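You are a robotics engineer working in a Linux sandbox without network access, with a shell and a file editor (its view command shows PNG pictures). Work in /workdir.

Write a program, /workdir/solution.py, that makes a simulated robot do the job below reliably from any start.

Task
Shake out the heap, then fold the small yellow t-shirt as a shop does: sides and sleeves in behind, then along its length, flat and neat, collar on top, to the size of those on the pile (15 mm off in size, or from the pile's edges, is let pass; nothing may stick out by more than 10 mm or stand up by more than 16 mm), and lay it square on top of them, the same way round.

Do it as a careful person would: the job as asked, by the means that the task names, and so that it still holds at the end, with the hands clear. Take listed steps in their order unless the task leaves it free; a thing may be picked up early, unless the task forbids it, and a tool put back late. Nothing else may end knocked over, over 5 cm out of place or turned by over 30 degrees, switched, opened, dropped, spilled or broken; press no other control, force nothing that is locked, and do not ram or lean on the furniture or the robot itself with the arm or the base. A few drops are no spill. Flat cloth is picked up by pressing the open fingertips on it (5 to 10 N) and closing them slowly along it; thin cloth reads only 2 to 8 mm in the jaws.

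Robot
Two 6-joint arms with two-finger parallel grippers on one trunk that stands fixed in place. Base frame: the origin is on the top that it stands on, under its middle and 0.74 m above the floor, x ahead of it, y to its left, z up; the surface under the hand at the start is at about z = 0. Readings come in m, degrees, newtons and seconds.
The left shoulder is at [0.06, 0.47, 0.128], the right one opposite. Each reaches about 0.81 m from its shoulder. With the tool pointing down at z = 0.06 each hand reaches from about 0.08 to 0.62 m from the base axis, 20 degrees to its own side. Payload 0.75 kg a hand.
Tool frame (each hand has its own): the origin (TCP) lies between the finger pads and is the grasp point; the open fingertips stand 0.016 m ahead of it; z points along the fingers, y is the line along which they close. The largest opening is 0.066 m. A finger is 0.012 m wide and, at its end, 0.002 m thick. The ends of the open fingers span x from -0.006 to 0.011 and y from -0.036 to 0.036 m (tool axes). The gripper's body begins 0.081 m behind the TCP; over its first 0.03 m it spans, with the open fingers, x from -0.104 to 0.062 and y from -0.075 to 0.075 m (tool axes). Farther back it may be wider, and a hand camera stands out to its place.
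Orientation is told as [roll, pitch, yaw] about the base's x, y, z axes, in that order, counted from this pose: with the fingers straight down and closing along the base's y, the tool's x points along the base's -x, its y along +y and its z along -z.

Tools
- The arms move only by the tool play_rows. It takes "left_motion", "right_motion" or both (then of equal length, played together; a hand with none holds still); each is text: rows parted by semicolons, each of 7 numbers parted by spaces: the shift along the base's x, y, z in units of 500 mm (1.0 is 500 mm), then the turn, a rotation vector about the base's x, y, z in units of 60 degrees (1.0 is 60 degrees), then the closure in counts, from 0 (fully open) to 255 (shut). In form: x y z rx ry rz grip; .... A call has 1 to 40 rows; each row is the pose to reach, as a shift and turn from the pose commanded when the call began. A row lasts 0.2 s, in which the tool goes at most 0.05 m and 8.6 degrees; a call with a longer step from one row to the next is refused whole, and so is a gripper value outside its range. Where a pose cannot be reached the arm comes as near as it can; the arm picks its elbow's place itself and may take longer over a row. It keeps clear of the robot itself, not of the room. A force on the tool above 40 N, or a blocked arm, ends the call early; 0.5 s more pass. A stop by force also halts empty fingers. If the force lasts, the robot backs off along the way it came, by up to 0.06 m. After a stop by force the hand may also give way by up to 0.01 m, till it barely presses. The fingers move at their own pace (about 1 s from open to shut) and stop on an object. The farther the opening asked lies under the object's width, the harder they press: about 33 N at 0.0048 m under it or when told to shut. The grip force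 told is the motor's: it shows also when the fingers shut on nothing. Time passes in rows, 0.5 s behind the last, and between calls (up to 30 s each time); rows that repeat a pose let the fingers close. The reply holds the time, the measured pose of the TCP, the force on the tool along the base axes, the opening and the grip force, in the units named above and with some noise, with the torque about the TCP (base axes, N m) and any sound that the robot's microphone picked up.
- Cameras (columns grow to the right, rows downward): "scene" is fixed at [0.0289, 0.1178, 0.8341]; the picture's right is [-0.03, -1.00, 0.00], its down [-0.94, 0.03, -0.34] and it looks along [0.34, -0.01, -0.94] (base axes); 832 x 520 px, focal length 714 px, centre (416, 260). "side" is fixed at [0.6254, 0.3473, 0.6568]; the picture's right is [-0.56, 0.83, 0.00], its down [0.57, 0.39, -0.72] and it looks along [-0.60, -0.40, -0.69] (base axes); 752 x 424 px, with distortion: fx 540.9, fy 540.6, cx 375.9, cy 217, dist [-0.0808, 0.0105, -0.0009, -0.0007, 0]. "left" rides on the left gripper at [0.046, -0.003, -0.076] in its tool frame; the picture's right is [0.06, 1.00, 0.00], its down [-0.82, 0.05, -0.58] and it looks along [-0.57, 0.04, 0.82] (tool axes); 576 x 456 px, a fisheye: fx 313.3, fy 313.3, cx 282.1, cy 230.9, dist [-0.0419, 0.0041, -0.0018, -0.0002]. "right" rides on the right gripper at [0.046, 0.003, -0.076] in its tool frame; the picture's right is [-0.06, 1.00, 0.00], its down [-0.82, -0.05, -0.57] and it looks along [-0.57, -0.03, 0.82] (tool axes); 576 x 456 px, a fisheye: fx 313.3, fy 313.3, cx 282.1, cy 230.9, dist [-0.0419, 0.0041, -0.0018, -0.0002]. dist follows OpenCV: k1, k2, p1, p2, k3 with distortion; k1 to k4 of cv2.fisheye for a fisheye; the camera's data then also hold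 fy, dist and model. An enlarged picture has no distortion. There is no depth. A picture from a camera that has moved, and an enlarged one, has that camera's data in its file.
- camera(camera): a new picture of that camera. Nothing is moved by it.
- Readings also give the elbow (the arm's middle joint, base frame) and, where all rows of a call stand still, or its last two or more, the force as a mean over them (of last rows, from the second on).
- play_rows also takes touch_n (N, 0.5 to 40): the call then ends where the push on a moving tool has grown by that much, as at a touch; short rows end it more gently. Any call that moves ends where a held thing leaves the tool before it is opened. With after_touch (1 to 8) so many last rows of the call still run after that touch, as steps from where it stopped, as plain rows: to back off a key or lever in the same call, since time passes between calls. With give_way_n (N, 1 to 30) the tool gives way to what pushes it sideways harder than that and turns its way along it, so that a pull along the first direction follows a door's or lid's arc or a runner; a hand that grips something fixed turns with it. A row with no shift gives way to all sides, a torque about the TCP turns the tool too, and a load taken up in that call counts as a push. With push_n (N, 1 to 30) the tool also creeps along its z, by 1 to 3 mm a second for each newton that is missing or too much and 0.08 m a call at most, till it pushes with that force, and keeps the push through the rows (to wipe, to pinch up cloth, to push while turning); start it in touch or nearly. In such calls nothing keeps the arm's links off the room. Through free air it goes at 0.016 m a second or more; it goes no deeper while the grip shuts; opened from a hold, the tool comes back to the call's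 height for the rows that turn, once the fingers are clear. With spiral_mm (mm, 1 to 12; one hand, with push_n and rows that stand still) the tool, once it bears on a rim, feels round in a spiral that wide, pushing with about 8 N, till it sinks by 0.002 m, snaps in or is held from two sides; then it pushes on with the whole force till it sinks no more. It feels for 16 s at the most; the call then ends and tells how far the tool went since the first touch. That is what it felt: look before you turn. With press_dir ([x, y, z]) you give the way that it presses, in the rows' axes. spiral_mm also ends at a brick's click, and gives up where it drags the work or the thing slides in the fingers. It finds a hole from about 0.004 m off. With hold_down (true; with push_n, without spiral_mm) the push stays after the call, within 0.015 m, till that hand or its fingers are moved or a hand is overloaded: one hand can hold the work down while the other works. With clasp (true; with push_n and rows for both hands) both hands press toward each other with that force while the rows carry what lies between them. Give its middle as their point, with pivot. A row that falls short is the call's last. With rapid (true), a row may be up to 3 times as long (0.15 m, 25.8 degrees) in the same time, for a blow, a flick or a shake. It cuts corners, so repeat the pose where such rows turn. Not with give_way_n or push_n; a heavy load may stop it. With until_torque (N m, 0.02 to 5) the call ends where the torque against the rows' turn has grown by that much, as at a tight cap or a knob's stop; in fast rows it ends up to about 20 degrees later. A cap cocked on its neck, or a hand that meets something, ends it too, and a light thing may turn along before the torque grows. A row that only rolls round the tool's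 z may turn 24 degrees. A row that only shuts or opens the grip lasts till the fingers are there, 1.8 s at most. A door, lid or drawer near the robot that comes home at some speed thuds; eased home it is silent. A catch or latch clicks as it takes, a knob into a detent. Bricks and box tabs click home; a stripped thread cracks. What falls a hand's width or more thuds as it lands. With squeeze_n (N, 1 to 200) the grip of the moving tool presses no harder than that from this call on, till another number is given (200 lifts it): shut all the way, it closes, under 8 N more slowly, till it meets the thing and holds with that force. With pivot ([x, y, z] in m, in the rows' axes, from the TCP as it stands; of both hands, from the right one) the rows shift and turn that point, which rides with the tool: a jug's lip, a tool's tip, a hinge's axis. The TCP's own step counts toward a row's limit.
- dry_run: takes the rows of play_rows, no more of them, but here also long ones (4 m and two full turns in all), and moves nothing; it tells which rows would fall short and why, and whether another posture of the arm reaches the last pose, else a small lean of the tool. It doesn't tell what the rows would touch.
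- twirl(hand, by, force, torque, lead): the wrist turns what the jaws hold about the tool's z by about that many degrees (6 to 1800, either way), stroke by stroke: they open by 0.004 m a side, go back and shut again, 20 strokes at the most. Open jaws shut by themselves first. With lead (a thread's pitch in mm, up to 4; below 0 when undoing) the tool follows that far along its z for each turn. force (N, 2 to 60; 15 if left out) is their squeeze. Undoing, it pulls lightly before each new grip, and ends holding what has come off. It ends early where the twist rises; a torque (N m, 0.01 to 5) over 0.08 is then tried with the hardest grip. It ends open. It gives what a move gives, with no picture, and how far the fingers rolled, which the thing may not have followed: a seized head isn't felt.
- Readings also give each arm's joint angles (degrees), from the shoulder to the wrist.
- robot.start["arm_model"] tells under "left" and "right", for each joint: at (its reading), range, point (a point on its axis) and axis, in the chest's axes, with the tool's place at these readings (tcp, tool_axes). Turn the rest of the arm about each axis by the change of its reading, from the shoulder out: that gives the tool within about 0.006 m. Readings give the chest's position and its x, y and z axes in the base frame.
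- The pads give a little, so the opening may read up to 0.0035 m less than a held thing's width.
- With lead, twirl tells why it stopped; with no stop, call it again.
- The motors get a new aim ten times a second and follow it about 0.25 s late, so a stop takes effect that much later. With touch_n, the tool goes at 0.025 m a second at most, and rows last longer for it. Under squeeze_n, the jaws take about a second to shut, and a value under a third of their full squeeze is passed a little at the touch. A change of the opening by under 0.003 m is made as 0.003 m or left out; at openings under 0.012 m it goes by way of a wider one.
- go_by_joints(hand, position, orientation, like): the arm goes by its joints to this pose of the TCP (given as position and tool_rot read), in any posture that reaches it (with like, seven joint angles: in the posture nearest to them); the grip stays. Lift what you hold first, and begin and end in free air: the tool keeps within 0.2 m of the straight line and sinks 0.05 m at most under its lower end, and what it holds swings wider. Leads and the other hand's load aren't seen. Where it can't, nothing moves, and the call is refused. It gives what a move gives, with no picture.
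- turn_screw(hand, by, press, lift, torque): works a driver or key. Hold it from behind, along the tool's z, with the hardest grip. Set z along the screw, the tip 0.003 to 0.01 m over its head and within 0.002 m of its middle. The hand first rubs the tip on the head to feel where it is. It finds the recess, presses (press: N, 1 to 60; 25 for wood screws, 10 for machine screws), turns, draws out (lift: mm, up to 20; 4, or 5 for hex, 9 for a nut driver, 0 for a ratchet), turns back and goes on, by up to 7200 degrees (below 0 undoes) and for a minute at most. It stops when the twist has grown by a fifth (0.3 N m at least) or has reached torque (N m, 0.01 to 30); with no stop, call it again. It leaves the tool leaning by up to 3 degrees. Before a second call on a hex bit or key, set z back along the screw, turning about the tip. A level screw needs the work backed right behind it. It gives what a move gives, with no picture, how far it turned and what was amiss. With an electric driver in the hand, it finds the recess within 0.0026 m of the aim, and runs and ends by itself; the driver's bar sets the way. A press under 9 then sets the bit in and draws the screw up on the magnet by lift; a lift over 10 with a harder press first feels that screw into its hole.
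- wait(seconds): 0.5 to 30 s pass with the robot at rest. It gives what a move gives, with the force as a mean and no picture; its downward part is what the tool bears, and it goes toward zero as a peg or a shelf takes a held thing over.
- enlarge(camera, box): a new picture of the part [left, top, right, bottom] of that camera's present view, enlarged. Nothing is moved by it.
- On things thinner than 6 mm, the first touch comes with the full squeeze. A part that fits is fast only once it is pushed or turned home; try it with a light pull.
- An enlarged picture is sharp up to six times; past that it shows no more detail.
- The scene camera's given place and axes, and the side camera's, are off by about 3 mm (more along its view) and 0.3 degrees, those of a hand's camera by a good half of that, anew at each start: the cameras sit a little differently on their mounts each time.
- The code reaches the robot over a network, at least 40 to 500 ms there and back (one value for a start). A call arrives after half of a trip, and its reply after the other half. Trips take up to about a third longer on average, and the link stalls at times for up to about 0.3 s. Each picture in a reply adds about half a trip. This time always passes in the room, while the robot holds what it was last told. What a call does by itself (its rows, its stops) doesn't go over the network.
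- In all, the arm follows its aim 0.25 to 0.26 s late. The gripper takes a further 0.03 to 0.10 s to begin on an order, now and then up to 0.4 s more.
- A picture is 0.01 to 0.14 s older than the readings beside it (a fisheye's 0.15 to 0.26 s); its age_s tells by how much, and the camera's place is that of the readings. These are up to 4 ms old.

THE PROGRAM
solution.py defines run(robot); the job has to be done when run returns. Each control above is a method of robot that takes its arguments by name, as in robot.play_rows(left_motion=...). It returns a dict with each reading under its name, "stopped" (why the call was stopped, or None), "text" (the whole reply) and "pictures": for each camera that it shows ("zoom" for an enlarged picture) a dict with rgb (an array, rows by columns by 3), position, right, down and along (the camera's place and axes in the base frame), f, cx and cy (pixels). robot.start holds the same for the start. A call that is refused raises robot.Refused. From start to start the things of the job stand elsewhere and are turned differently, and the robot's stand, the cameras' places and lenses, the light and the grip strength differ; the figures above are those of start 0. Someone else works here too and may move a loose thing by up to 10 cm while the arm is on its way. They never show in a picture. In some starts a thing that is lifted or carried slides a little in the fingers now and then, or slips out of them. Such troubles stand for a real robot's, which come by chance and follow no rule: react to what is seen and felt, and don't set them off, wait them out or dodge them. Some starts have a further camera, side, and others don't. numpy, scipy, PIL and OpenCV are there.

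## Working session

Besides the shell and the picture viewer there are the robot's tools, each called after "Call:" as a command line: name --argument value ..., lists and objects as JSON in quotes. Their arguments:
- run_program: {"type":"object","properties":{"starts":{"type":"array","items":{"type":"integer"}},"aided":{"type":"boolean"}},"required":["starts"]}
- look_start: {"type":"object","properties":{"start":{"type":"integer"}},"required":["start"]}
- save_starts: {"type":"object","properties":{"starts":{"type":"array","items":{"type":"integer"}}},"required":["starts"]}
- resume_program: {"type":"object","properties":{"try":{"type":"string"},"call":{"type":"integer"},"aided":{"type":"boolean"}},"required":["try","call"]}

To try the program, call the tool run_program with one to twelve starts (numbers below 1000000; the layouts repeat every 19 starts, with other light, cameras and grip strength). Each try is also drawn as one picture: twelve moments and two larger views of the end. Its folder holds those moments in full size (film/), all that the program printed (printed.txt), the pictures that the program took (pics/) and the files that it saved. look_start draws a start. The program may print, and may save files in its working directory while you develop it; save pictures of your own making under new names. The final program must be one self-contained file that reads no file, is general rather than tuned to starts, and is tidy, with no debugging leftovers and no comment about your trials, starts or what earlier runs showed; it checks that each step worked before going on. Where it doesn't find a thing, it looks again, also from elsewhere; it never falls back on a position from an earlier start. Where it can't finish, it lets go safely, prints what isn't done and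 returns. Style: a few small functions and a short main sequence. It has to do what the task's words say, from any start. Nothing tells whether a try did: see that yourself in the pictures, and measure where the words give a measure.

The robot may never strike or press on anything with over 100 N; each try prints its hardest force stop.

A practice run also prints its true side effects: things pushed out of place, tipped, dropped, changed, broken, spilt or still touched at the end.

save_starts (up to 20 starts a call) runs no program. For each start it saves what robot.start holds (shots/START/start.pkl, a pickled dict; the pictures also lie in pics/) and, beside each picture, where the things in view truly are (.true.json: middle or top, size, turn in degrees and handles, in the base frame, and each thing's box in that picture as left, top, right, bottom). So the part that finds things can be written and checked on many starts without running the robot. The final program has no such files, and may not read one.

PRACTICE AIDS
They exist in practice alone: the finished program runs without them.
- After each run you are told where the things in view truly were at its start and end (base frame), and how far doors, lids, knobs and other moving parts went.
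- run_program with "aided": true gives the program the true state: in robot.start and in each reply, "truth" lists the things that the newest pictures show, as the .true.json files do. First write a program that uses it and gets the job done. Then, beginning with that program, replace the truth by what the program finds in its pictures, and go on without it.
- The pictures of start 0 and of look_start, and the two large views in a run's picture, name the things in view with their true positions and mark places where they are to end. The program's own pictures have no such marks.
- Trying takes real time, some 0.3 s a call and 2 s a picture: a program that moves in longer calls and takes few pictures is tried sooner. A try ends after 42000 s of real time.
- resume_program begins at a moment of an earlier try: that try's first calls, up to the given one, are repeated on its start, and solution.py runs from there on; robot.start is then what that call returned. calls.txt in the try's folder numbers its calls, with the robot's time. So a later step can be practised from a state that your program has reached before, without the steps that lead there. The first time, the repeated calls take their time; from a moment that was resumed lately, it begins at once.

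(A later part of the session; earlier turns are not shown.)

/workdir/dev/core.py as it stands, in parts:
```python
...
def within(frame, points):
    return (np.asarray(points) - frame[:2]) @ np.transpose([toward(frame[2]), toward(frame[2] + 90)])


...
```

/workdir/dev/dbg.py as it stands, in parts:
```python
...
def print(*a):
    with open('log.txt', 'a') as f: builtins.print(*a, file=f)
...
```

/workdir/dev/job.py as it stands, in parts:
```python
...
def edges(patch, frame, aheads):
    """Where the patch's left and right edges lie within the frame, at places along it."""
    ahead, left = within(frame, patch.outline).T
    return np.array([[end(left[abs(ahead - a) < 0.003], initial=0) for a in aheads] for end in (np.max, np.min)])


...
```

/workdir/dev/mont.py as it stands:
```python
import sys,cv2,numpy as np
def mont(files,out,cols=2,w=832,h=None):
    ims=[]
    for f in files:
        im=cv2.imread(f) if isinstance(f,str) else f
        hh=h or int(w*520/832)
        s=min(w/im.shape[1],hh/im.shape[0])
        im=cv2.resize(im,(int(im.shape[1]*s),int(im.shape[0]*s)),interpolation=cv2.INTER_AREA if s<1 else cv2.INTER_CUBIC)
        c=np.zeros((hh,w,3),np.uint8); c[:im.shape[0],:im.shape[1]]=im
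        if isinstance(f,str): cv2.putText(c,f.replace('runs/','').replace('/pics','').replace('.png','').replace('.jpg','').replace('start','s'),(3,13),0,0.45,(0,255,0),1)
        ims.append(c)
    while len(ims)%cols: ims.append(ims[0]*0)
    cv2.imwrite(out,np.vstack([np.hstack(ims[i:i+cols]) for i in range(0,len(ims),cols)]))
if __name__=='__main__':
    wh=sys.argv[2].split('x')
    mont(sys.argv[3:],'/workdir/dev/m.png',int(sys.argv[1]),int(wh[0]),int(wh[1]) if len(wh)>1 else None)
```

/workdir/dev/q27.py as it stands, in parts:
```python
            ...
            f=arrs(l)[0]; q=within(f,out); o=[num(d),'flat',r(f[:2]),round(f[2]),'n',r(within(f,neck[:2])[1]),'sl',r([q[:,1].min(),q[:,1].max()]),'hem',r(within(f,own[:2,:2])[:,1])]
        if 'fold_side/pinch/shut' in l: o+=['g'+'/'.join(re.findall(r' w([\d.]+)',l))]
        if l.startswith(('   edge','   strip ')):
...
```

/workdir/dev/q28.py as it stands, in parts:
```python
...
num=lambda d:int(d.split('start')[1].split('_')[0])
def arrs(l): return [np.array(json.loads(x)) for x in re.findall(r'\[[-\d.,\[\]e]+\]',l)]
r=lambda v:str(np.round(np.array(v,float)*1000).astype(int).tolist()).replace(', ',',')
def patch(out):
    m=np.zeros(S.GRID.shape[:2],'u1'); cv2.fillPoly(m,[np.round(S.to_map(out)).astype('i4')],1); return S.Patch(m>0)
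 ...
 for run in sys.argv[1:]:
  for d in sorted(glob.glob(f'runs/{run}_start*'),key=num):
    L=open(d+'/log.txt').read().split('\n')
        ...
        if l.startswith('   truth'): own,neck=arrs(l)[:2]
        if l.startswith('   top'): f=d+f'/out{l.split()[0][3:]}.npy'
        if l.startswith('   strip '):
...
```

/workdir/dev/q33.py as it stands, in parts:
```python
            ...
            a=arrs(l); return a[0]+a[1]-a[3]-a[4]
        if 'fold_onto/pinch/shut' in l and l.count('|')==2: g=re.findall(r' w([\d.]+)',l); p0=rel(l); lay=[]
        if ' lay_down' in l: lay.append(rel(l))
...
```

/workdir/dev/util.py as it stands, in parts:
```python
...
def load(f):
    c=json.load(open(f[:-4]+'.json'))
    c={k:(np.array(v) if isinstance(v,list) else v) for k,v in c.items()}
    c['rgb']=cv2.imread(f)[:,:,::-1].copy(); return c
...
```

Call:
run_program --starts '[1983,2106,3829,3929,3987,5701,5835,5969,6506,6782,6640,3952]' --aided true

```text
start 1983: the program ran to its end; ended at 341 s after 154 calls; force stops 0; side effects: none; picture: runs/030_start1983/film.png
truly, at the start (base frame, m): small yellow t-shirt middle [0.337, 0.096, 0.023], its own corners (two of the hem, then the upper outer ends) [[0.302, 0.012, 0.002], [0.391, 0.035, 0.015], [0.441, 0.091, 0.01], [0.234, 0.125, 0.001]], the middle of its top edge [0.426, 0.164, 0.013], 24% lying open; lens fluid bottle middle [0.345, -0.217, 0.037], turned -90.0 degrees; white dropper nozzle middle [0.275, -0.217, 0.014], turned 90.0 degrees; blue dropper cap middle [0.21, -0.217, 0.01], turned 90.0 degrees; folded green t-shirt middle [0.415, 0.385, 0.03], turned -104.0 degrees; folded orange t-shirt middle [0.42, 0.389, 0.01], turned -106.0 degrees; green tray middle [0.515,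 -0.31, 0.011], turned -90.0 degrees
truly, at the end (base frame, m): small yellow t-shirt middle [0.416, 0.39, 0.052], its own corners (two of the hem, then the upper outer ends) [[0.541, 0.41, 0.047], [0.479, 0.323, 0.049], [0.482, 0.398, 0.046], [0.468, 0.339, 0.052]], the middle of its top edge [0.499, 0.347, 0.047], 28% lying open; blue dropper cap middle [0.21, -0.217, 0.01], turned 90.0 degrees; white dropper nozzle middle [0.275, -0.217, 0.014], turned 90.0 degrees; lens fluid bottle middle [0.345, -0.217, 0.037], turned -90.0 degrees; red cloth middle [0.301, -0.399, 0.017], its own corners [[0.217, -0.335, 0.01], [0.269, -0.381, 0.001], [0.283, -0.527, 0.001], [0.404, -0.385, 0.001]], 29% lying open; folded green t-shirt middle [0.421, 0.386, 0.03], turned -113.0 degrees; green tray middle [0.515, -0.31, 0.011], turned -90.0 degrees; folded orange t-shirt middle [0.421, 0.388, 0.01], turned -114.0 degrees

start 2106: the program ran to its end; ended at 362 s after 169 calls; force stops 1, the hardest at 48 N; side effects: none; picture: runs/030_start2106/film.png
truly, at the start (base frame, m): small yellow t-shirt middle [0.346, 0.108, 0.025], its own corners (two of the hem, then the upper outer ends) [[0.316, 0.096, 0.001], [0.286, 0.022, 0.002], [0.274, 0.07, 0.005], [0.394, 0.145, 0.008]], the middle of its top edge [0.237, 0.109, 0.002], 25% lying open; lens fluid bottle middle [0.345, -0.217, 0.037], turned -90.0 degrees; white dropper nozzle middle [0.275, -0.217, 0.014], turned 90.0 degrees; blue dropper cap middle [0.21, -0.217, 0.01], turned 90.0 degrees; green tray middle [0.515, -0.31, 0.011], turned -90.0 degrees; folded green t-shirt middle [0.434, 0.465, 0.03], turned -114.0 degrees; red cloth middle [0.301, -0.399, 0.017], its own corners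 [[0.217, -0.335, 0.01], [0.269, -0.381, 0.001], [0.283, -0.527, 0.001], [0.403, -0.385, 0.001]], 29% lying open; folded orange t-shirt middle [0.437, 0.467, 0.01], turned -117.0 degrees
truly, at the end (base frame, m): small yellow t-shirt middle [0.434, 0.474, 0.051], its own corners (two of the hem, then the upper outer ends) [[0.544, 0.461, 0.045], [0.47, 0.376, 0.055], [0.481, 0.467, 0.046], [0.445, 0.413, 0.055]], the middle of its top edge [0.52, 0.432, 0.045], 28% lying open; blue dropper cap middle [0.21, -0.217, 0.01], turned 90.0 degrees; white dropper nozzle middle [0.275, -0.217, 0.014], turned 90.0 degrees; red cloth middle [0.301, -0.399, 0.017], its own corners [[0.217, -0.335, 0.01], [0.269, -0.381, 0.001], [0.283, -0.527, 0.001], [0.403, -0.385, 0.001]], 29% lying open; lens fluid bottle middle [0.345, -0.217, 0.037], turned -90.0 degrees; green tray middle [0.515, -0.31, 0.011], turned -90.0 degrees; folded green t-shirt middle [0.432, 0.47, 0.03], turned -123.0 degrees; folded orange t-shirt middle [0.43, 0.472, 0.01], turned -123.0 degrees

start 3829: the program ran to its end; ended at 338 s after 156 calls; force stops 0; side effects: none; picture: runs/030_start3829/film.png
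truly, at the start (base frame, m): small yellow t-shirt middle [0.345, 0.106, 0.023], its own corners (two of the hem, then the upper outer ends) [[0.421, 0.056, 0.002], [0.414, 0.148, 0.015], [0.369, 0.206, 0.01], [0.296, 0.01, 0.001]], the middle of its top edge [0.294, 0.205, 0.013], 24% lying open; lens fluid bottle middle [0.345, -0.217, 0.037], turned -90.0 degrees; white dropper nozzle middle [0.275, -0.217, 0.014], turned 90.0 degrees; blue dropper cap middle [0.21, -0.217, 0.01], turned 90.0 degrees; folded green t-shirt middle [0.396, 0.43, 0.03], turned -60.0 degrees; folded orange t-shirt middle [0.397, 0.437, 0.01], turned -62.0 degrees; green tray middle [0.515, -0.31, 0.011], turned -90.0 degrees; red cloth middle [0.301, -0.399, 0.017], its own corners [[0.217, -0.335, 0.01], [0.269, -0.381, 0.001], [0.283, -0.527, 0.001], [0.404, -0.385, 0.001]], 29% lying open
truly, at the end (base frame, m): small yellow t-shirt middle [0.389, 0.424, 0.053], its own corners (two of the hem, then the upper outer ends) [[0.469, 0.465, 0.047], [0.482, 0.428, 0.049], [0.438, 0.432, 0.056], [0.455, 0.428, 0.055]], the middle of its top edge [0.48, 0.454, 0.045], 28% lying open; blue dropper cap middle [0.21, -0.217, 0.01], turned 90.0 degrees; white dropper nozzle middle [0.275, -0.217, 0.014], turned 90.0 degrees; red cloth middle [0.301, -0.399, 0.017], its own corners [[0.217, -0.335, 0.01], [0.269, -0.381, 0.001], [0.283, -0.527, 0.001], [0.404, -0.385, 0.001]], 29% lying open; lens fluid bottle middle [0.345, -0.217, 0.037], turned -90.0 degrees; green tray middle [0.515, -0.31, 0.011], turned -90.0 degrees; folded green t-shirt middle [0.397, 0.425, 0.03], turned -68.0 degrees; folded orange t-shirt middle [0.397, 0.434, 0.01], turned -71.0 degrees; nylon glide ring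 middle [0.12, -0.645, 0.006], turned 90.0 degrees

start 3929: the program ran to its end; ended at 405 s after 164 calls; force stops 0; side effects: none; picture: runs/030_start3929/film.png
truly, at the start (base frame, m): small yellow t-shirt middle [0.338, 0.114, 0.023], its own corners (two of the hem, then the upper outer ends) [[0.414, 0.165, 0.002], [0.327, 0.194, 0.014], [0.255, 0.176, 0.01], [0.407, 0.032, 0.001]], the middle of its top edge [0.227, 0.106, 0.013], 24% lying open; lens fluid bottle middle [0.345, -0.217, 0.037], turned -90.0 degrees; white dropper nozzle middle [0.275, -0.217, 0.014], turned 90.0 degrees; folded green t-shirt middle [0.385, 0.462, 0.03], turned -105.0 degrees; blue dropper cap middle [0.21, -0.217, 0.01], turned 90.0 degrees; folded orange t-shirt middle [0.389, 0.466, 0.01], turned -107.0 degrees; green tray middle [0.515, -0.31, 0.011], turned -90.0 degrees; red cloth middle [0.301, -0.399, 0.017], its own corners [[0.217, -0.335, 0.01], [0.269, -0.381, 0.001], [0.283, -0.527, 0.001], [0.404, -0.385, 0.001]], 29% lying open
truly, at the end (base frame, m): small yellow t-shirt middle [0.396, 0.484, 0.051], its own corners (two of the hem, then the upper outer ends) [[0.454, 0.463, 0.052], [0.449, 0.426, 0.043], [0.425, 0.358, 0.043], [0.451, 0.476, 0.065]], the middle of its top edge [0.499, 0.465, 0.042], 31% lying open; blue dropper cap middle [0.21, -0.217, 0.01], turned 90.0 degrees; white dropper nozzle middle [0.275, -0.217, 0.014], turned 90.0 degrees; red cloth middle [0.301, -0.399, 0.017], its own corners [[0.217, -0.335, 0.01], [0.269, -0.381, 0.001], [0.283, -0.527, 0.001], [0.404, -0.385, 0.001]], 29% lying open; lens fluid bottle middle [0.345, -0.217, 0.037], turned -90.0 degrees; green tray middle [0.515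, -0.31, 0.011], turned -90.0 degrees; folded green t-shirt middle [0.394, 0.456, 0.03], turned -112.0 degrees; folded orange t-shirt middle [0.394, 0.455, 0.01], turned -114.0 degrees

start 3987: the program ran to its end; ended at 379 s after 165 calls; force stops 0; side effects: none; picture: runs/030_start3987/film.png
truly, at the start (base frame, m): small yellow t-shirt middle [0.346, 0.108, 0.025], its own corners (two of the hem, then the upper outer ends) [[0.316, 0.096, 0.001], [0.286, 0.022, 0.002], [0.274, 0.07, 0.005], [0.394, 0.146, 0.008]], the middle of its top edge [0.237, 0.109, 0.002], 25% lying open; lens fluid bottle middle [0.345, -0.217, 0.037], turned -90.0 degrees; white dropper nozzle middle [0.275, -0.217, 0.014], turned 90.0 degrees; blue dropper cap middle [0.21, -0.217, 0.01], turned 90.0 degrees; folded green t-shirt middle [0.434, 0.466, 0.03], turned -114.0 degrees; folded orange t-shirt middle [0.437, 0.467, 0.01], turned -117.0 degrees; green tray middle [0.515, -0.31, 0.011], turned -90.0 degrees; red cloth middle [0.301, -0.399, 0.017], its own corners [[0.217, -0.335, 0.01], [0.269, -0.381, 0.001], [0.283, -0.527, 0.001], [0.404, -0.385, 0.001]], 29% lying open
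truly, at the end (base frame, m): small yellow t-shirt middle [0.441, 0.473, 0.05], its own corners (two of the hem, then the upper outer ends) [[0.548, 0.452, 0.048], [0.461, 0.338, 0.037], [0.487, 0.437, 0.046], [0.474, 0.434, 0.051]], the middle of its top edge [0.527, 0.439, 0.048], 31% lying open; blue dropper cap middle [0.21, -0.217, 0.01], turned 90.0 degrees; white dropper nozzle middle [0.275, -0.217, 0.014], turned 90.0 degrees; red cloth middle [0.301, -0.399, 0.017], its own corners [[0.217, -0.335, 0.01], [0.269, -0.381, 0.001], [0.283, -0.527, 0.001], [0.404, -0.385, 0.001]], 29% lying open; lens fluid bottle middle [0.345, -0.217, 0.037], turned -90.0 degrees; green tray middle [0.515, -0.31, 0.011], turned -90.0 degrees; folded green t-shirt middle [0.439, 0.477, 0.03], turned -126.0 degrees

start 5701: the program ran to its end; ended at 359 s after 164 calls; force stops 0; side effects: none; picture: runs/030_start5701/film.png
truly, at the start (base frame, m): small yellow t-shirt middle [0.339, 0.095, 0.025], its own corners (two of the hem, then the upper outer ends) [[0.325, 0.123, 0.001], [0.249, 0.149, 0.002], [0.296, 0.164, 0.005], [0.379, 0.049, 0.008]], the middle of its top edge [0.332, 0.203, 0.002], 25% lying open; lens fluid bottle middle [0.345, -0.217, 0.037], turned -90.0 degrees; folded green t-shirt middle [0.355, 0.475, 0.03], turned -114.0 degrees; white dropper nozzle middle [0.275, -0.217, 0.014], turned 90.0 degrees; blue dropper cap middle [0.21, -0.217, 0.01], turned 90.0 degrees; folded orange t-shirt middle [0.358, 0.477, 0.01], turned -116.0 degrees; green tray middle [0.515, -0.31, 0.011], turned -90.0 degrees; red cloth middle [0.301, -0.399, 0.017], its own corners [[0.217, -0.335, 0.01], [0.269, -0.381, 0.001], [0.283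, -0.527, 0.001], [0.404, -0.385, 0.001]], 29% lying open
truly, at the end (base frame, m): small yellow t-shirt middle [0.345, 0.48, 0.052], its own corners (two of the hem, then the upper outer ends) [[0.433, 0.46, 0.049], [0.419, 0.419, 0.049], [0.381, 0.409, 0.05], [0.373, 0.433, 0.062]], the middle of its top edge [0.441, 0.464, 0.052], 28% lying open; blue dropper cap middle [0.21, -0.217, 0.01], turned 90.0 degrees; white dropper nozzle middle [0.275, -0.217, 0.014], turned 90.0 degrees; red cloth middle [0.301, -0.399, 0.017], its own corners [[0.217, -0.335, 0.01], [0.269, -0.381, 0.001], [0.283, -0.527, 0.001], [0.404, -0.385, 0.001]], 29% lying open; lens fluid bottle middle [0.345, -0.217, 0.037], turned -90.0 degrees; green tray middle [0.515, -0.31, 0.011], turned -90.0 degrees; folded green t-shirt middle [0.355, 0.49, 0.03], turned -123.0 degrees; folded orange t-shirt middle [0.352, 0.487, 0.01], turned -122.0 degrees

start 5835: the program ran to its end; ended at 406 s after 178 calls; force stops 0; side effects: none; picture: runs/030_start5835/film.png
truly, at the start (base frame, m): small yellow t-shirt middle [0.345, 0.106, 0.023], its own corners (two of the hem, then the upper outer ends) [[0.421, 0.055, 0.002], [0.414, 0.147, 0.014], [0.37, 0.206, 0.01], [0.296, 0.01, 0.001]], the middle of its top edge [0.294, 0.205, 0.013], 24% lying open; lens fluid bottle middle [0.345, -0.217, 0.037], turned -90.0 degrees; white dropper nozzle middle [0.275, -0.217, 0.014], turned 90.0 degrees; blue dropper cap middle [0.21, -0.217, 0.01], turned 90.0 degrees; folded green t-shirt middle [0.373, 0.451, 0.03], turned -103.0 degrees; folded orange t-shirt middle [0.377, 0.454, 0.01], turned -105.0 degrees; green tray middle [0.515, -0.31, 0.011], turned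 -90.0 degrees; red cloth middle [0.301, -0.399, 0.017], its own corners [[0.217, -0.335, 0.01], [0.269, -0.381, 0.001], [0.283, -0.527, 0.001], [0.403, -0.385, 0.001]], 29% lying open
truly, at the end (base frame, m): small yellow t-shirt middle [0.369, 0.45, 0.051], its own corners (two of the hem, then the upper outer ends) [[0.445, 0.474, 0.048], [0.439, 0.351, 0.019], [0.43, 0.423, 0.051], [0.407, 0.409, 0.055]], the middle of its top edge [0.467, 0.456, 0.031], 31% lying open; blue dropper cap middle [0.21, -0.217, 0.01], turned 90.0 degrees; white dropper nozzle middle [0.275, -0.217, 0.014], turned 90.0 degrees; red cloth middle [0.301, -0.399, 0.017], its own corners [[0.217, -0.335, 0.01], [0.269, -0.381, 0.001], [0.283, -0.527, 0.001], [0.403, -0.385, 0.001]], 29% lying open; lens fluid bottle middle [0.345, -0.217, 0.037], turned -90.0 degrees; folded green t-shirt middle [0.36, 0.453, 0.03], turned -95.0 degrees; green tray middle [0.515, -0.31, 0.011], turned -90.0 degrees; folded orange t-shirt middle [0.362, 0.454, 0.01], turned -97.0 degrees

start 5969: the program ran to its end; ended at 396 s after 163 calls; force stops 0; side effects: none; picture: runs/030_start5969/film.png
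truly, at the start (base frame, m): small yellow t-shirt middle [0.335, 0.115, 0.023], its own corners (two of the hem, then the upper outer ends) [[0.392, 0.186, 0.002], [0.3, 0.187, 0.015], [0.238, 0.148, 0.01], [0.426, 0.058, 0.001]], the middle of its top edge [0.232, 0.073, 0.013], 24% lying open; lens fluid bottle middle [0.345, -0.217, 0.037], turned -90.0 degrees; white dropper nozzle middle [0.275, -0.217, 0.014], turned 90.0 degrees; blue dropper cap middle [0.21, -0.217, 0.01], turned 90.0 degrees; folded green t-shirt middle [0.324, 0.409, 0.03], turned -105.0 degrees; folded orange t-shirt middle [0.328, 0.412, 0.01], turned -108.0 degrees; green tray middle [0.515, -0.31, 0.011], turned -90.0 degrees; red cloth middle [0.301, -0.399, 0.017], its own corners [[0.217, -0.335, 0.01], [0.269, -0.381, 0.001], [0.283, -0.527, 0.001], [0.403, -0.385, 0.001]], 29% lying open
truly, at the end (base frame, m): small yellow t-shirt middle [0.321, 0.411, 0.052], its own corners (two of the hem, then the upper outer ends) [[0.404, 0.434, 0.049], [0.404, 0.385, 0.048], [0.37, 0.361, 0.05], [0.368, 0.385, 0.059]], the middle of its top edge [0.419, 0.394, 0.043], 28% lying open; blue dropper cap middle [0.21, -0.217, 0.01], turned 90.0 degrees; white dropper nozzle middle [0.275, -0.217, 0.014], turned 90.0 degrees; red cloth middle [0.301, -0.399, 0.017], its own corners [[0.217, -0.335, 0.01], [0.269, -0.381, 0.001], [0.283, -0.527, 0.001], [0.403, -0.385, 0.001]], 29% lying open; lens fluid bottle middle [0.345, -0.217, 0.037], turned -90.0 degrees; folded green t-shirt middle [0.332, 0.416, 0.03], turned -99.0 degrees; folded orange t-shirt middle [0.336, 0.417, 0.01], turned -99.0 degrees; green tray middle [0.515, -0.31, 0.011], turned -90.0 degrees

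start 6506: the program ran to its end; ended at 314 s after 154 calls; force stops 0; side effects: none; picture: runs/030_start6506/film.png
truly, at the start (base frame, m): small yellow t-shirt middle [0.33, 0.115, 0.025], its own corners (two of the hem, then the upper outer ends) [[0.347, 0.089, 0.001], [0.426, 0.074, 0.002], [0.382, 0.052, 0.005], [0.283, 0.154, 0.008]], the middle of its top edge [0.352, 0.009, 0.002], 25% lying open; folded green t-shirt middle [0.417, 0.479, 0.03], turned -89.0 degrees; lens fluid bottle middle [0.345, -0.217, 0.037], turned -90.0 degrees; white dropper nozzle middle [0.275, -0.217, 0.014], turned 90.0 degrees; folded orange t-shirt middle [0.423, 0.485, 0.01], turned -92.0 degrees; blue dropper cap middle [0.21, -0.217, 0.01], turned 90.0 degrees
truly, at the end (base frame, m): small yellow t-shirt middle [0.421, 0.485, 0.052], its own corners (two of the hem, then the upper outer ends) [[0.515, 0.509, 0.048], [0.504, 0.45, 0.046], [0.458, 0.532, 0.05], [0.473, 0.448, 0.057]], the middle of its top edge [0.518, 0.467, 0.044], 27% lying open; blue dropper cap middle [0.21, -0.217, 0.01], turned 90.0 degrees; white dropper nozzle middle [0.275, -0.217, 0.014], turned 90.0 degrees; lens fluid bottle middle [0.345, -0.217, 0.037], turned -90.0 degrees; red cloth middle [0.301, -0.399, 0.017], its own corners [[0.217, -0.335, 0.01], [0.269, -0.381, 0.001], [0.283, -0.527, 0.001], [0.403, -0.385, 0.001]], 29% lying open; green tray middle [0.515, -0.31, 0.011], turned -90.0 degrees; folded green t-shirt middle [0.43, 0.48, 0.03], turned -92.0 degrees; folded orange t-shirt middle [0.432, 0.482, 0.01], turned -93.0 degrees

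start 6782: the program ran to its end; ended at 413 s after 188 calls; force stops 0; side effects: none; picture: runs/030_start6782/film.png
truly, at the start (base frame, m): small yellow t-shirt middle [0.342, 0.096, 0.025], its own corners (two of the hem, then the upper outer ends) [[0.32, 0.119, 0.001], [0.24, 0.121, 0.002], [0.28, 0.15, 0.005], [0.394, 0.065, 0.008]], the middle of its top edge [0.303, 0.197, 0.002], 25% lying open; folded green t-shirt middle [0.339, 0.39, 0.03], turned -105.0 degrees; lens fluid bottle middle [0.345, -0.217, 0.037], turned -90.0 degrees; folded orange t-shirt middle [0.343, 0.393, 0.01], turned -107.0 degrees; white dropper nozzle middle [0.275, -0.217, 0.014], turned 90.0 degrees; blue dropper cap middle [0.21, -0.217, 0.01], turned 90.0 degrees; green tray middle [0.515, -0.31, 0.011], turned -90.0 degrees; red cloth middle [0.301, -0.399, 0.017], its own corners [[0.217, -0.335, 0.01], [0.269, -0.381, 0.001], [0.283, -0.527, 0.001], [0.403, -0.385, 0.001]], 29% lying open
truly, at the end (base frame, m): small yellow t-shirt middle [0.329, 0.404, 0.053], its own corners (two of the hem, then the upper outer ends) [[0.41, 0.385, 0.045], [0.404, 0.36, 0.044], [0.412, 0.401, 0.047], [0.37, 0.376, 0.06]], the middle of its top edge [0.42, 0.36, 0.043], 27% lying open; blue dropper cap middle [0.21, -0.217, 0.01], turned 90.0 degrees; white dropper nozzle middle [0.275, -0.217, 0.014], turned 90.0 degrees; lens fluid bottle middle [0.345, -0.217, 0.037], turned -90.0 degrees; red cloth middle [0.301, -0.399, 0.017], its own corners [[0.217, -0.335, 0.01], [0.269, -0.381, 0.001], [0.283, -0.527, 0.001], [0.403, -0.385, 0.001]], 29% lying open; folded green t-shirt middle [0.337, 0.395, 0.03], turned -110.0 degrees; folded orange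 t-shirt middle [0.339, 0.396, 0.01], turned -111.0 degrees; green tray middle [0.515, -0.31, 0.011], turned -90.0 degrees

start 6640: the program ran to its end; ended at 301 s after 150 calls; force stops 0; side effects: none; picture: runs/030_start6640/film.png
truly, at the start (base frame, m): small yellow t-shirt middle [0.341, 0.098, 0.023], its own corners (two of the hem, then the upper outer ends) [[0.347, 0.007, 0.002], [0.416, 0.067, 0.014], [0.436, 0.138, 0.01], [0.236, 0.079, 0.001]], the middle of its top edge [0.391, 0.198, 0.013], 24% lying open; lens fluid bottle middle [0.345, -0.217, 0.037], turned -90.0 degrees; white dropper nozzle middle [0.275, -0.217, 0.014], turned 90.0 degrees; blue dropper cap middle [0.21, -0.217, 0.01], turned 90.0 degrees; folded green t-shirt middle [0.323, 0.438, 0.03], turned -79.0 degrees; folded orange t-shirt middle [0.327, 0.448, 0.01], turned -81.0 degrees; green tray middle [0.515, -0.31, 0.011], turned -90.0 degrees; red cloth middle [0.301, -0.399, 0.017], its own corners [[0.217, -0.335, 0.01], [0.269, -0.381, 0.001], [0.283, -0.527, 0.001], [0.403, -0.385, 0.001]], 29% lying open
truly, at the end (base frame, m): small yellow t-shirt middle [0.298, 0.446, 0.052], its own corners (two of the hem, then the upper outer ends) [[0.393, 0.487, 0.047], [0.395, 0.39, 0.05], [0.365, 0.462, 0.051], [0.353, 0.439, 0.059]], the middle of its top edge [0.387, 0.466, 0.051], 29% lying open; blue dropper cap middle [0.21, -0.217, 0.01], turned 90.0 degrees; white dropper nozzle middle [0.275, -0.217, 0.014], turned 90.0 degrees; red cloth middle [0.301, -0.399, 0.017], its own corners [[0.217, -0.335, 0.01], [0.269, -0.381, 0.001], [0.283, -0.527, 0.001], [0.403, -0.385, 0.001]], 29% lying open; lens fluid bottle middle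 [0.345, -0.217, 0.037], turned -90.0 degrees; folded green t-shirt middle [0.298, 0.444, 0.03], turned -87.0 degrees; folded orange t-shirt middle [0.303, 0.449, 0.01], turned -89.0 degrees; green tray middle [0.515, -0.31, 0.011], turned -90.0 degrees

start 3952: the program ran to its end; ended at 332 s after 167 calls; force stops 0; side effects: none; picture: runs/030_start3952/film.png
truly, at the start (base frame, m): small yellow t-shirt middle [0.334, 0.095, 0.023], its own corners (two of the hem, then the upper outer ends) [[0.269, 0.031, 0.002], [0.36, 0.019, 0.014], [0.426, 0.051, 0.01], [0.25, 0.163, 0.001]], the middle of its top edge [0.441, 0.124, 0.013], 24% lying open; lens fluid bottle middle [0.345, -0.217, 0.037], turned -90.0 degrees; white dropper nozzle middle [0.275, -0.217, 0.014], turned 90.0 degrees; blue dropper cap middle [0.21, -0.217, 0.01], turned 90.0 degrees; folded green t-shirt middle [0.339, 0.412, 0.03], turned -125.0 degrees; folded orange t-shirt middle [0.34, 0.416, 0.01], turned -128.0 degrees; red cloth middle [0.301, -0.399, 0.017], its own corners [[0.217, -0.335, 0.01], [0.269, -0.381, 0.001], [0.283, -0.527, 0.001], [0.403, -0.385, 0.001]], 29% lying open; green tray middle [0.515, -0.31, 0.011], turned -90.0 degrees
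truly, at the end (base frame, m): small yellow t-shirt middle [0.326, 0.416, 0.053], its own corners (two of the hem, then the upper outer ends) [[0.428, 0.394, 0.045], [0.385, 0.366, 0.049], [0.382, 0.448, 0.051], [0.341, 0.382, 0.057]], the middle of its top edge [0.422, 0.391, 0.049], 27% lying open; blue dropper cap middle [0.21, -0.217, 0.01], turned 90.0 degrees; white dropper nozzle middle [0.275, -0.217, 0.014], turned 90.0 degrees; red cloth middle [0.301, -0.399, 0.017], its own corners [[0.217, -0.335, 0.01], [0.269, -0.381, 0.001], [0.283, -0.527, 0.001], [0.403, -0.385, 0.001]], 29% lying open; lens fluid bottle middle [0.345, -0.217, 0.037], turned -90.0 degrees; folded green t-shirt middle [0.337, 0.412, 0.03], turned -113.0 degrees; folded orange t-shirt middle [0.338, 0.412, 0.01], turned -114.0 degrees; green tray middle [0.515, -0.31, 0.011], turned -90.0 degrees; nylon glide ring middle [0.12, -0.645, 0.006], turned 90.0 degrees
```

```bash
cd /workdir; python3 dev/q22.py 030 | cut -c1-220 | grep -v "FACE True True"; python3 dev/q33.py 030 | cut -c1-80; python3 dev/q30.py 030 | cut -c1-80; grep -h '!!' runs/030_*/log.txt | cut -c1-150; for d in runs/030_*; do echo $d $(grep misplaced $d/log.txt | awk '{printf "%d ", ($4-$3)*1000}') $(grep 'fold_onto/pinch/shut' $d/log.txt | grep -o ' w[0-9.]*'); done
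```

```text
== 1983 [0]
  151s 05  strip 0.003 [393,153] [141,144,151] w [152,145,144,142,142] neck -4 own [-1,-4,39,-36]
  294s 13 [98,-85,87][103,-91,89][105,-98,88][102,-94,99] packet [213,198] lo [-109,-94] hi [101,105] w [197,173,152] neck [89,-7] hem [[103,66],[80,-38]] top 0.071
       FAILED folded
== 2106 [0]
  164s 06  strip 0.003 [385,153] [136,146,150] w [147,149,148,144,142] neck 8 own [6,-10,36,-38]
  303s 14 [99,-94,90][106,-91,93][101,-106,91][106,-93,98] packet [206,194] lo [-100,-92] hi [106,102] w [192,175,165] neck [91,17] hem [[95,55],[79,-57]] top 0.071
       FAILED folded
== 3829 [0]
  145s 05  strip 0.007 [388,156] [145,150,154] w [151,147,154,150,143] neck 0 own [11,-27,17,-20]
  288s 13 [100,-85,87][105,-89,87][104,-90,87][101,-89,90] packet [208,185] lo [-107,-88] hi [101,97] w [180,176,160] neck [82,-4] hem [[77,10],[74,-31]] top 0.07
== 3929 [0]
  198s 06  strip 0.019 [404,165] [134,156,163] w [156,156,160,154,139] neck 11 own [-8,-15,8,-19]
  362s 14 [111,-123,83][107,-120,99][105,-121,106][106,-107,113] packet [219,220] lo [-109,-107] hi [101,121] w [199,204,175] neck [98,50] hem [[58,31],[66,-4]] top 0.075
       FAILED folded
== 3952 [0]
  15s 00  Taking a new hold: stopped in row 8 (left hand): the held thing left the tool; the command
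  164s 06  strip 0.004 [385,144] [134,137,139] w [141,136,138,138,138] neck -1 own [-2,-12,47,-6]
  298s 14 [107,-68,77][105,-78,75][107,-85,77][105,-78,82] packet [212,166] lo [-107,-79] hi [103,88] w [165,161,149] neck [89,17] hem [[93,23],[65,-20]] top 0.073
       FAILED folded
== 3987 [0]
  176s 06  strip 0.004 [392,165] [155,159,163] w [160,154,162,162,159] neck 8 own [32,-34,59,-39]
  328s 14 [96,-111,114][102,-109,109][103,-111,104][104,-104,107] packet [202,216] lo [-98,-104] hi [107,110] w [210,199,174] neck [85,22] hem [[94,44],[92,-89]] top 0.069
       FAILED folded
== 5701 [0]
  177s 06  strip 0.006 [383,165] [144,149,161] w [164,157,146,146,145] neck -5 own [9,-7,-59,-45]
  322s 14 [107,-74,106][107,-93,92][106,-94,91][111,-93,96] packet [208,190] lo [-110,-99] hi [111,99] w [185,180,161] neck [92,22] hem [[87,15],[96,-29]] top 0.077
       FAILED folded
== 5835 [0]
  139s 05  strip 0.005 [391,167] [154,161,164] w [161,159,164,161,152] neck 5 own [-2,-60,37,-33]
  286s 13 [108,-104,100][102,-106,103][101,-97,109][106,-103,102] packet [211,210] lo [-108,-103] hi [105,108] w [208,192,168] neck [99,36] hem [[80,35],[91,-100]] top 0.072
       FAILED folded
== 5969 [0]
  195s 06  strip 0.003 [390,154] [141,146,152] w [154,145,144,147,146] neck -17 own [13,-15,-18,-22]
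  353s 14 [117,-79,93][99,-90,87][101,-91,88][103,-87,92] packet [206,180] lo [-109,-89] hi [100,97] w [181,170,159] neck [92,-8] hem [[71,29],[78,-20]] top 0.07
== 6506 [0]
  138s 05  strip 0.003 [387,152] [144,146,148] w [149,146,148,147,146] neck -2 own [17,-2,24,-38]
  269s 13 [97,-89,74][105,-84,84][108,-83,85][106,-88,89] packet [210,186] lo [-110,-89] hi [102,97] w [186,171,160] neck [90,-4] hem [[85,38],[77,-22]] top 0.07
       FAILED folded
== 6640 [0]
  136s 05  strip 0.005 [392,170] [148,157,167] w [170,161,156,155,147] neck -2 own [1,-28,42,-29]
  268s 13 [102,-92,100][100,-100,95][101,-102,95][111,-99,101] packet [207,199] lo [-98,-98] hi [108,100] w [198,186,164] neck [94,13] hem [[101,33],[96,-62]] top 0.067
       FAILED folded
== 6782 [0]
  238s 09  strip 0.004 [396,166] [131,143,165] w [164,152,142,133,136] neck -6 own [1,15,13,-24]
  378s 17 [91,-107,79][104,-101,90][106,-97,94][105,-103,90] packet [211,194] lo [-109,-103] hi [103,98] w [196,180,150] neck [93,-7] hem [[74,13],[77,-12]] top 0.077
       FAILED folded
30 1983 skew 23 neck -7 hem 16 n0 -3 w0 148 W [198,213] dx 7 [33  0] 0.6 roll 0 
30 2106 skew -7 neck 2 hem -4 n0 9 w0 155 W [194,206] dx 9 [32  7] 2.1 roll -4 0
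30 3829 skew 1 neck -9 hem -9 n0 -1 w0 155 W [185,208] dx 3 [34 -6] 4.3 roll 2 -
30 3929 skew -16 neck 10 hem -6 n0 8 w0 169 W [220,219] dx 2 [32 -2] 0.9 roll 1 
30 3952 skew -8 neck 16 hem 8 n0 1 w0 143 W [166,212] dx 7 [33 -5] 2.3 roll 1 0 
30 3987 skew -24 neck 11 hem -13 n0 14 w0 167 W [216,202] dx 6 [33  8] 3.8 roll 
30 5701 skew -33 neck 46 hem 13 n0 -4 w0 149 W [190,208] dx 10 [32  8] 2.7 roll 
30 5835 skew -28 neck 30 hem 2 n0 9 w0 168 W [210,211] dx 4 [35  8] 3.7 roll 2 3
30 5969 skew 2 neck 15 hem 17 n0 -14 w0 152 W [180,206] dx 8 [32  2] 1.2 roll -1
30 6506 skew 6 neck -9 hem -3 n0 -2 w0 152 W [186,210] dx 8 [31  7] 2.9 roll 1 -
30 6640 skew -12 neck 11 hem -1 n0 1 w0 162 W [199,207] dx 8 [32  4] 2.3 roll 0 
30 6782 skew -7 neck -21 hem -29 n0 -6 w0 148 W [194,211] dx 7 [31 -8] -1.6 roll
030 1983 far-neck 12 hem-neck [14,-9] [(76, 4.4)] 0.071
030 2106 far-neck 15 hem-neck [4,-12] [(66, 8.0)] 0.071
030 3829 far-neck 18 hem-neck [-6,-8] [(51, 2.2), (64, 9.2)] 0.07
030 3929 far-neck 2 hem-neck [-41,-33] [(38, 1.3)] 0.075
030 3952 far-neck 15 hem-neck [5,-24] [(71, 8.4)] 0.073
030 3987 far-neck 22 hem-neck [10,8] [(70, 5.6)] 0.069
030 5701 far-neck 19 hem-neck [-5,4] [(67, 1.8), (81, 6.2)] 0.077
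030 5835 far-neck 6 hem-neck [-18,-8] [(64, 7.8)] 0.072
030 5969 far-neck 8 hem-neck [-21,-14] [(62, 5.4)] 0.07
030 6506 far-neck 13 hem-neck [-4,-13] [(72, 5.4)] 0.07
030 6640 far-neck 15 hem-neck [8,3] [(36, 1.8), (68, 8.3)] 0.067
030 6782 far-neck 10 hem-neck [-19,-16] [(60, 2.2), (73, 9.4)] 0.077
#148 322.0s/3029 return_pile/push_pile | l [237,286,170] e[-17,7,-161] F[-2,3,6] w65.2 !! stopped in row 4 (left hand): the force on the tool passed i
#9 15.3s/132 trail/draw_out | l [270,30,580] e[21,85,-343] F[2,-3,2] w0.0 !! stopped in row 8 (left hand): the held thing left the tool; the commanded
#150 347.2s/2765 return_pile/push_pile | l [256,402,170] e[-38,-36,-160] F[1,-6,-2] w66.0 !! left hand out of reach, approached as far as the arm can:
#154 359.6s/2774 return_pile/push_pile | l [255,403,170] e[-39,-38,-158] F[1,-5,-1] w66.0 !! left hand out of reach, approached as far as the arm can:
runs/030_start1983 172 180 186 193 w6.3 w5.1
runs/030_start2106 184 184 197 191 w5.8 w6.5
runs/030_start3829 172 176 177 179 w6.1 w6.1
runs/030_start3929 206 219 226 220 w6.8 w6.1
runs/030_start3952 145 153 162 160 w6.5 w6.8
runs/030_start3987 225 218 215 211 w6.9 w4.4
runs/030_start5701 180 185 185 189 w6.3 w6.0
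runs/030_start5835 204 209 206 205 w6.5 w5.1
runs/030_start5969 172 177 179 179 w6.5 w6.5
runs/030_start6506 162 168 168 177 w5.8 w6.8
runs/030_start6640 192 195 197 200 w6.2 w4.9
runs/030_start6782 186 191 191 193 w4.3 w8.2
```

View /workdir/dev/m.png

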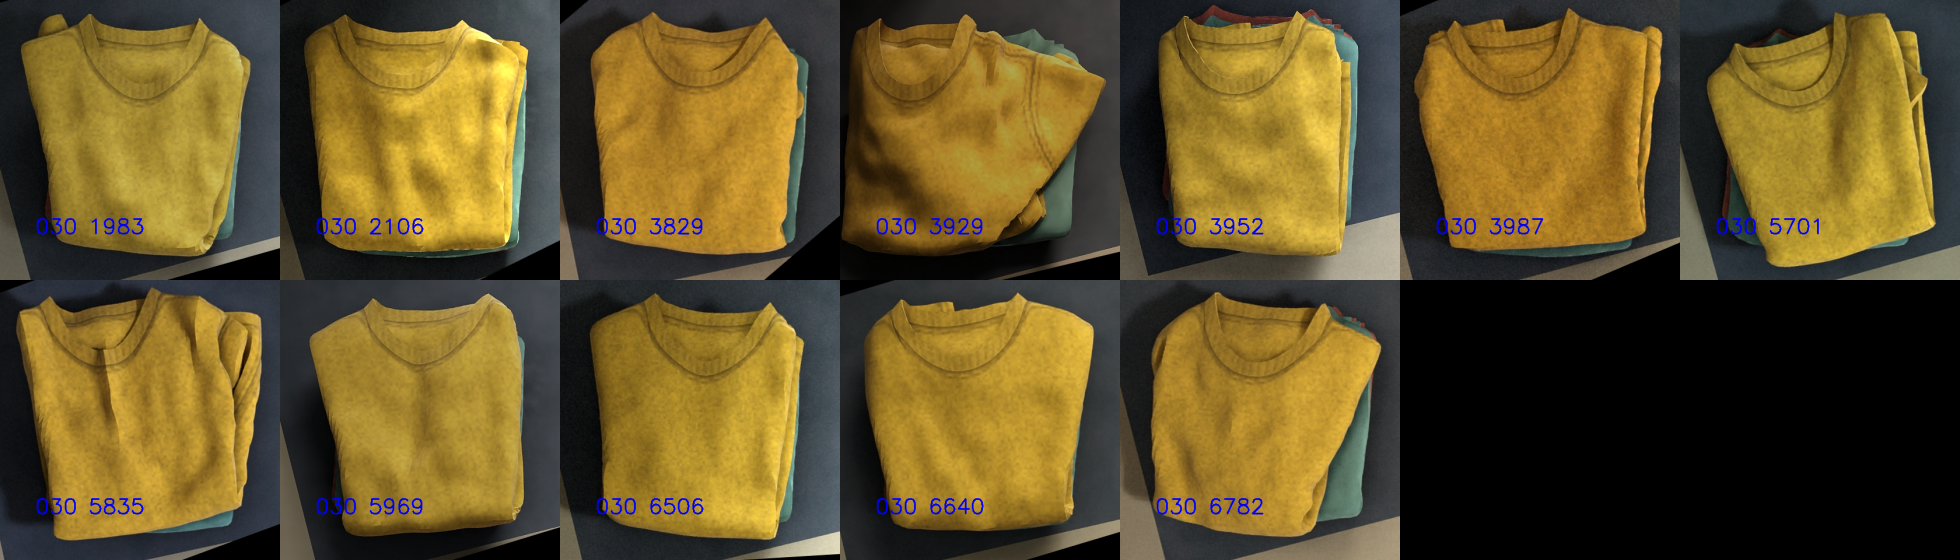

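```bash
cd /workdir; cat > dev/q41.py <<'EOF'
from q28 import *
for run in sys.argv[1:]:
  A=[]
  for d in sorted(glob.glob(f'runs/{run}_start*'),key=num):
    L=open(d+'/log.txt').read().split('\n'); g=[]
    for i,l in enumerate(L):
        if l.startswith('   truth'): own,neck=arrs(l)[:2]
        if l.startswith('   top'): f=d+f'/out{l.split()[0][3:]}.npy'
        if 'fold_side/pinch/shut' in l: g+=re.findall(r' w([\d.]+)',l)
        def meas():
            P=patch(np.load(f)); fr=arrs(l)[0]; o=within(fr,own[:,:2]); n=within(fr,neck[:2]); e=S.edges(P,fr,[n[0]-.04,n[0]-.185,n[0]-.345])
            return o,n,e
        if l.startswith('   edge'):
            o,n,e=meas(); a=[n[1]-e[1,0],o[1,1]-e[1,2],e[0,2]-e[1,2]]
        if l.startswith('   strip '):
            o,n,e=meas(); v=[a[0],n[1]-e[1,0],e[0,0]-n[1],a[1],o[1,1]-e[1,2],e[0,2]-o[0,1],a[2],*np.ptp(e,axis=0)]; A.append(v)
            if run==sys.argv[-1]: print(run,num(d),'neckR1,R2,L',r(v[:3]),'flapR1,R2,L',r(v[3:6]),'hemw1',r(v[6]),'w',r(v[7:]),*g)
            g=[]
  print(run,'mean',r(np.mean(A,0)),'sd',r(np.std(A,0)))
EOF
python3 dev/q41.py 025 026 027 028 029 030
```

```text
025 mean [78,74,80,50,64,50,218,154,150,147] sd [12,16,16,13,14,18,11,10,6,6]
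026 mean [76,68,86,43,55,50,221,154,152,152] sd [14,16,21,12,12,17,12,10,6,8]
027 mean [84,75,80,41,54,51,218,155,152,152] sd [12,14,16,16,13,8,9,8,5,7]
028 mean [78,71,73,53,60,55,212,145,146,148] sd [12,12,16,11,11,9,10,10,4,7]
029 mean [87,79,77,54,54,65,204,156,149,144] sd [11,13,7,10,14,9,10,11,7,5]
030 1983 neckR1,R2,L [69,72,80] flapR1,R2,L [53,68,70] hemw1 203 w [152,144,141] 3.4 6.6 6.1 5.1
030 2106 neckR1,R2,L [87,81,68] flapR1,R2,L [58,58,65] hemw1 205 w [149,148,140] 4.3 5.4 4.7 5.8
030 3829 neckR1,R2,L [77,73,78] flapR1,R2,L [59,46,59] hemw1 219 w [151,154,143] 3.8 5.2 6.1 6.1
030 3929 neckR1,R2,L [87,72,66] flapR1,R2,L [49,47,79] hemw1 241 w [138,161,133] 1.1 3.4 1.5 3.8 2.3
030 3952 neckR1,R2,L [81,69,73] flapR1,R2,L [64,58,70] hemw1 208 w [142,138,139] 2.9 5.4 3.1 4.7
030 3987 neckR1,R2,L [87,88,71] flapR1,R2,L [65,46,46] hemw1 204 w [159,163,159] 6.3 3.6 4.2 3.6
030 5701 neckR1,R2,L [84,76,85] flapR1,R2,L [48,66,63] hemw1 189 w [160,146,144] 4.5 4.2 5.1 4.2
030 5835 neckR1,R2,L [86,84,75] flapR1,R2,L [57,19,76] hemw1 223 w [159,165,153] 2.0 3.2 4.4 4.4
030 5969 neckR1,R2,L [67,59,93] flapR1,R2,L [36,56,62] hemw1 198 w [152,144,146] 6.5 2.0 5.8 2.0
030 6506 neckR1,R2,L [76,72,76] flapR1,R2,L [61,69,57] hemw1 206 w [148,148,145] 4.4 5.8 5.1 3.1
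030 6640 neckR1,R2,L [76,82,87] flapR1,R2,L [37,50,68] hemw1 204 w [169,156,147] 3.8 5.6 5.9 4.7
030 6782 neckR1,R2,L [75,77,89] flapR1,R2,L [63,88,62] hemw1 199 w [166,141,135] 3.1 3.9 4.7 2.0
030 mean [79,76,78,54,56,65,208,154,151,144] sd [7,7,8,9,16,8,13,9,8,7]
```

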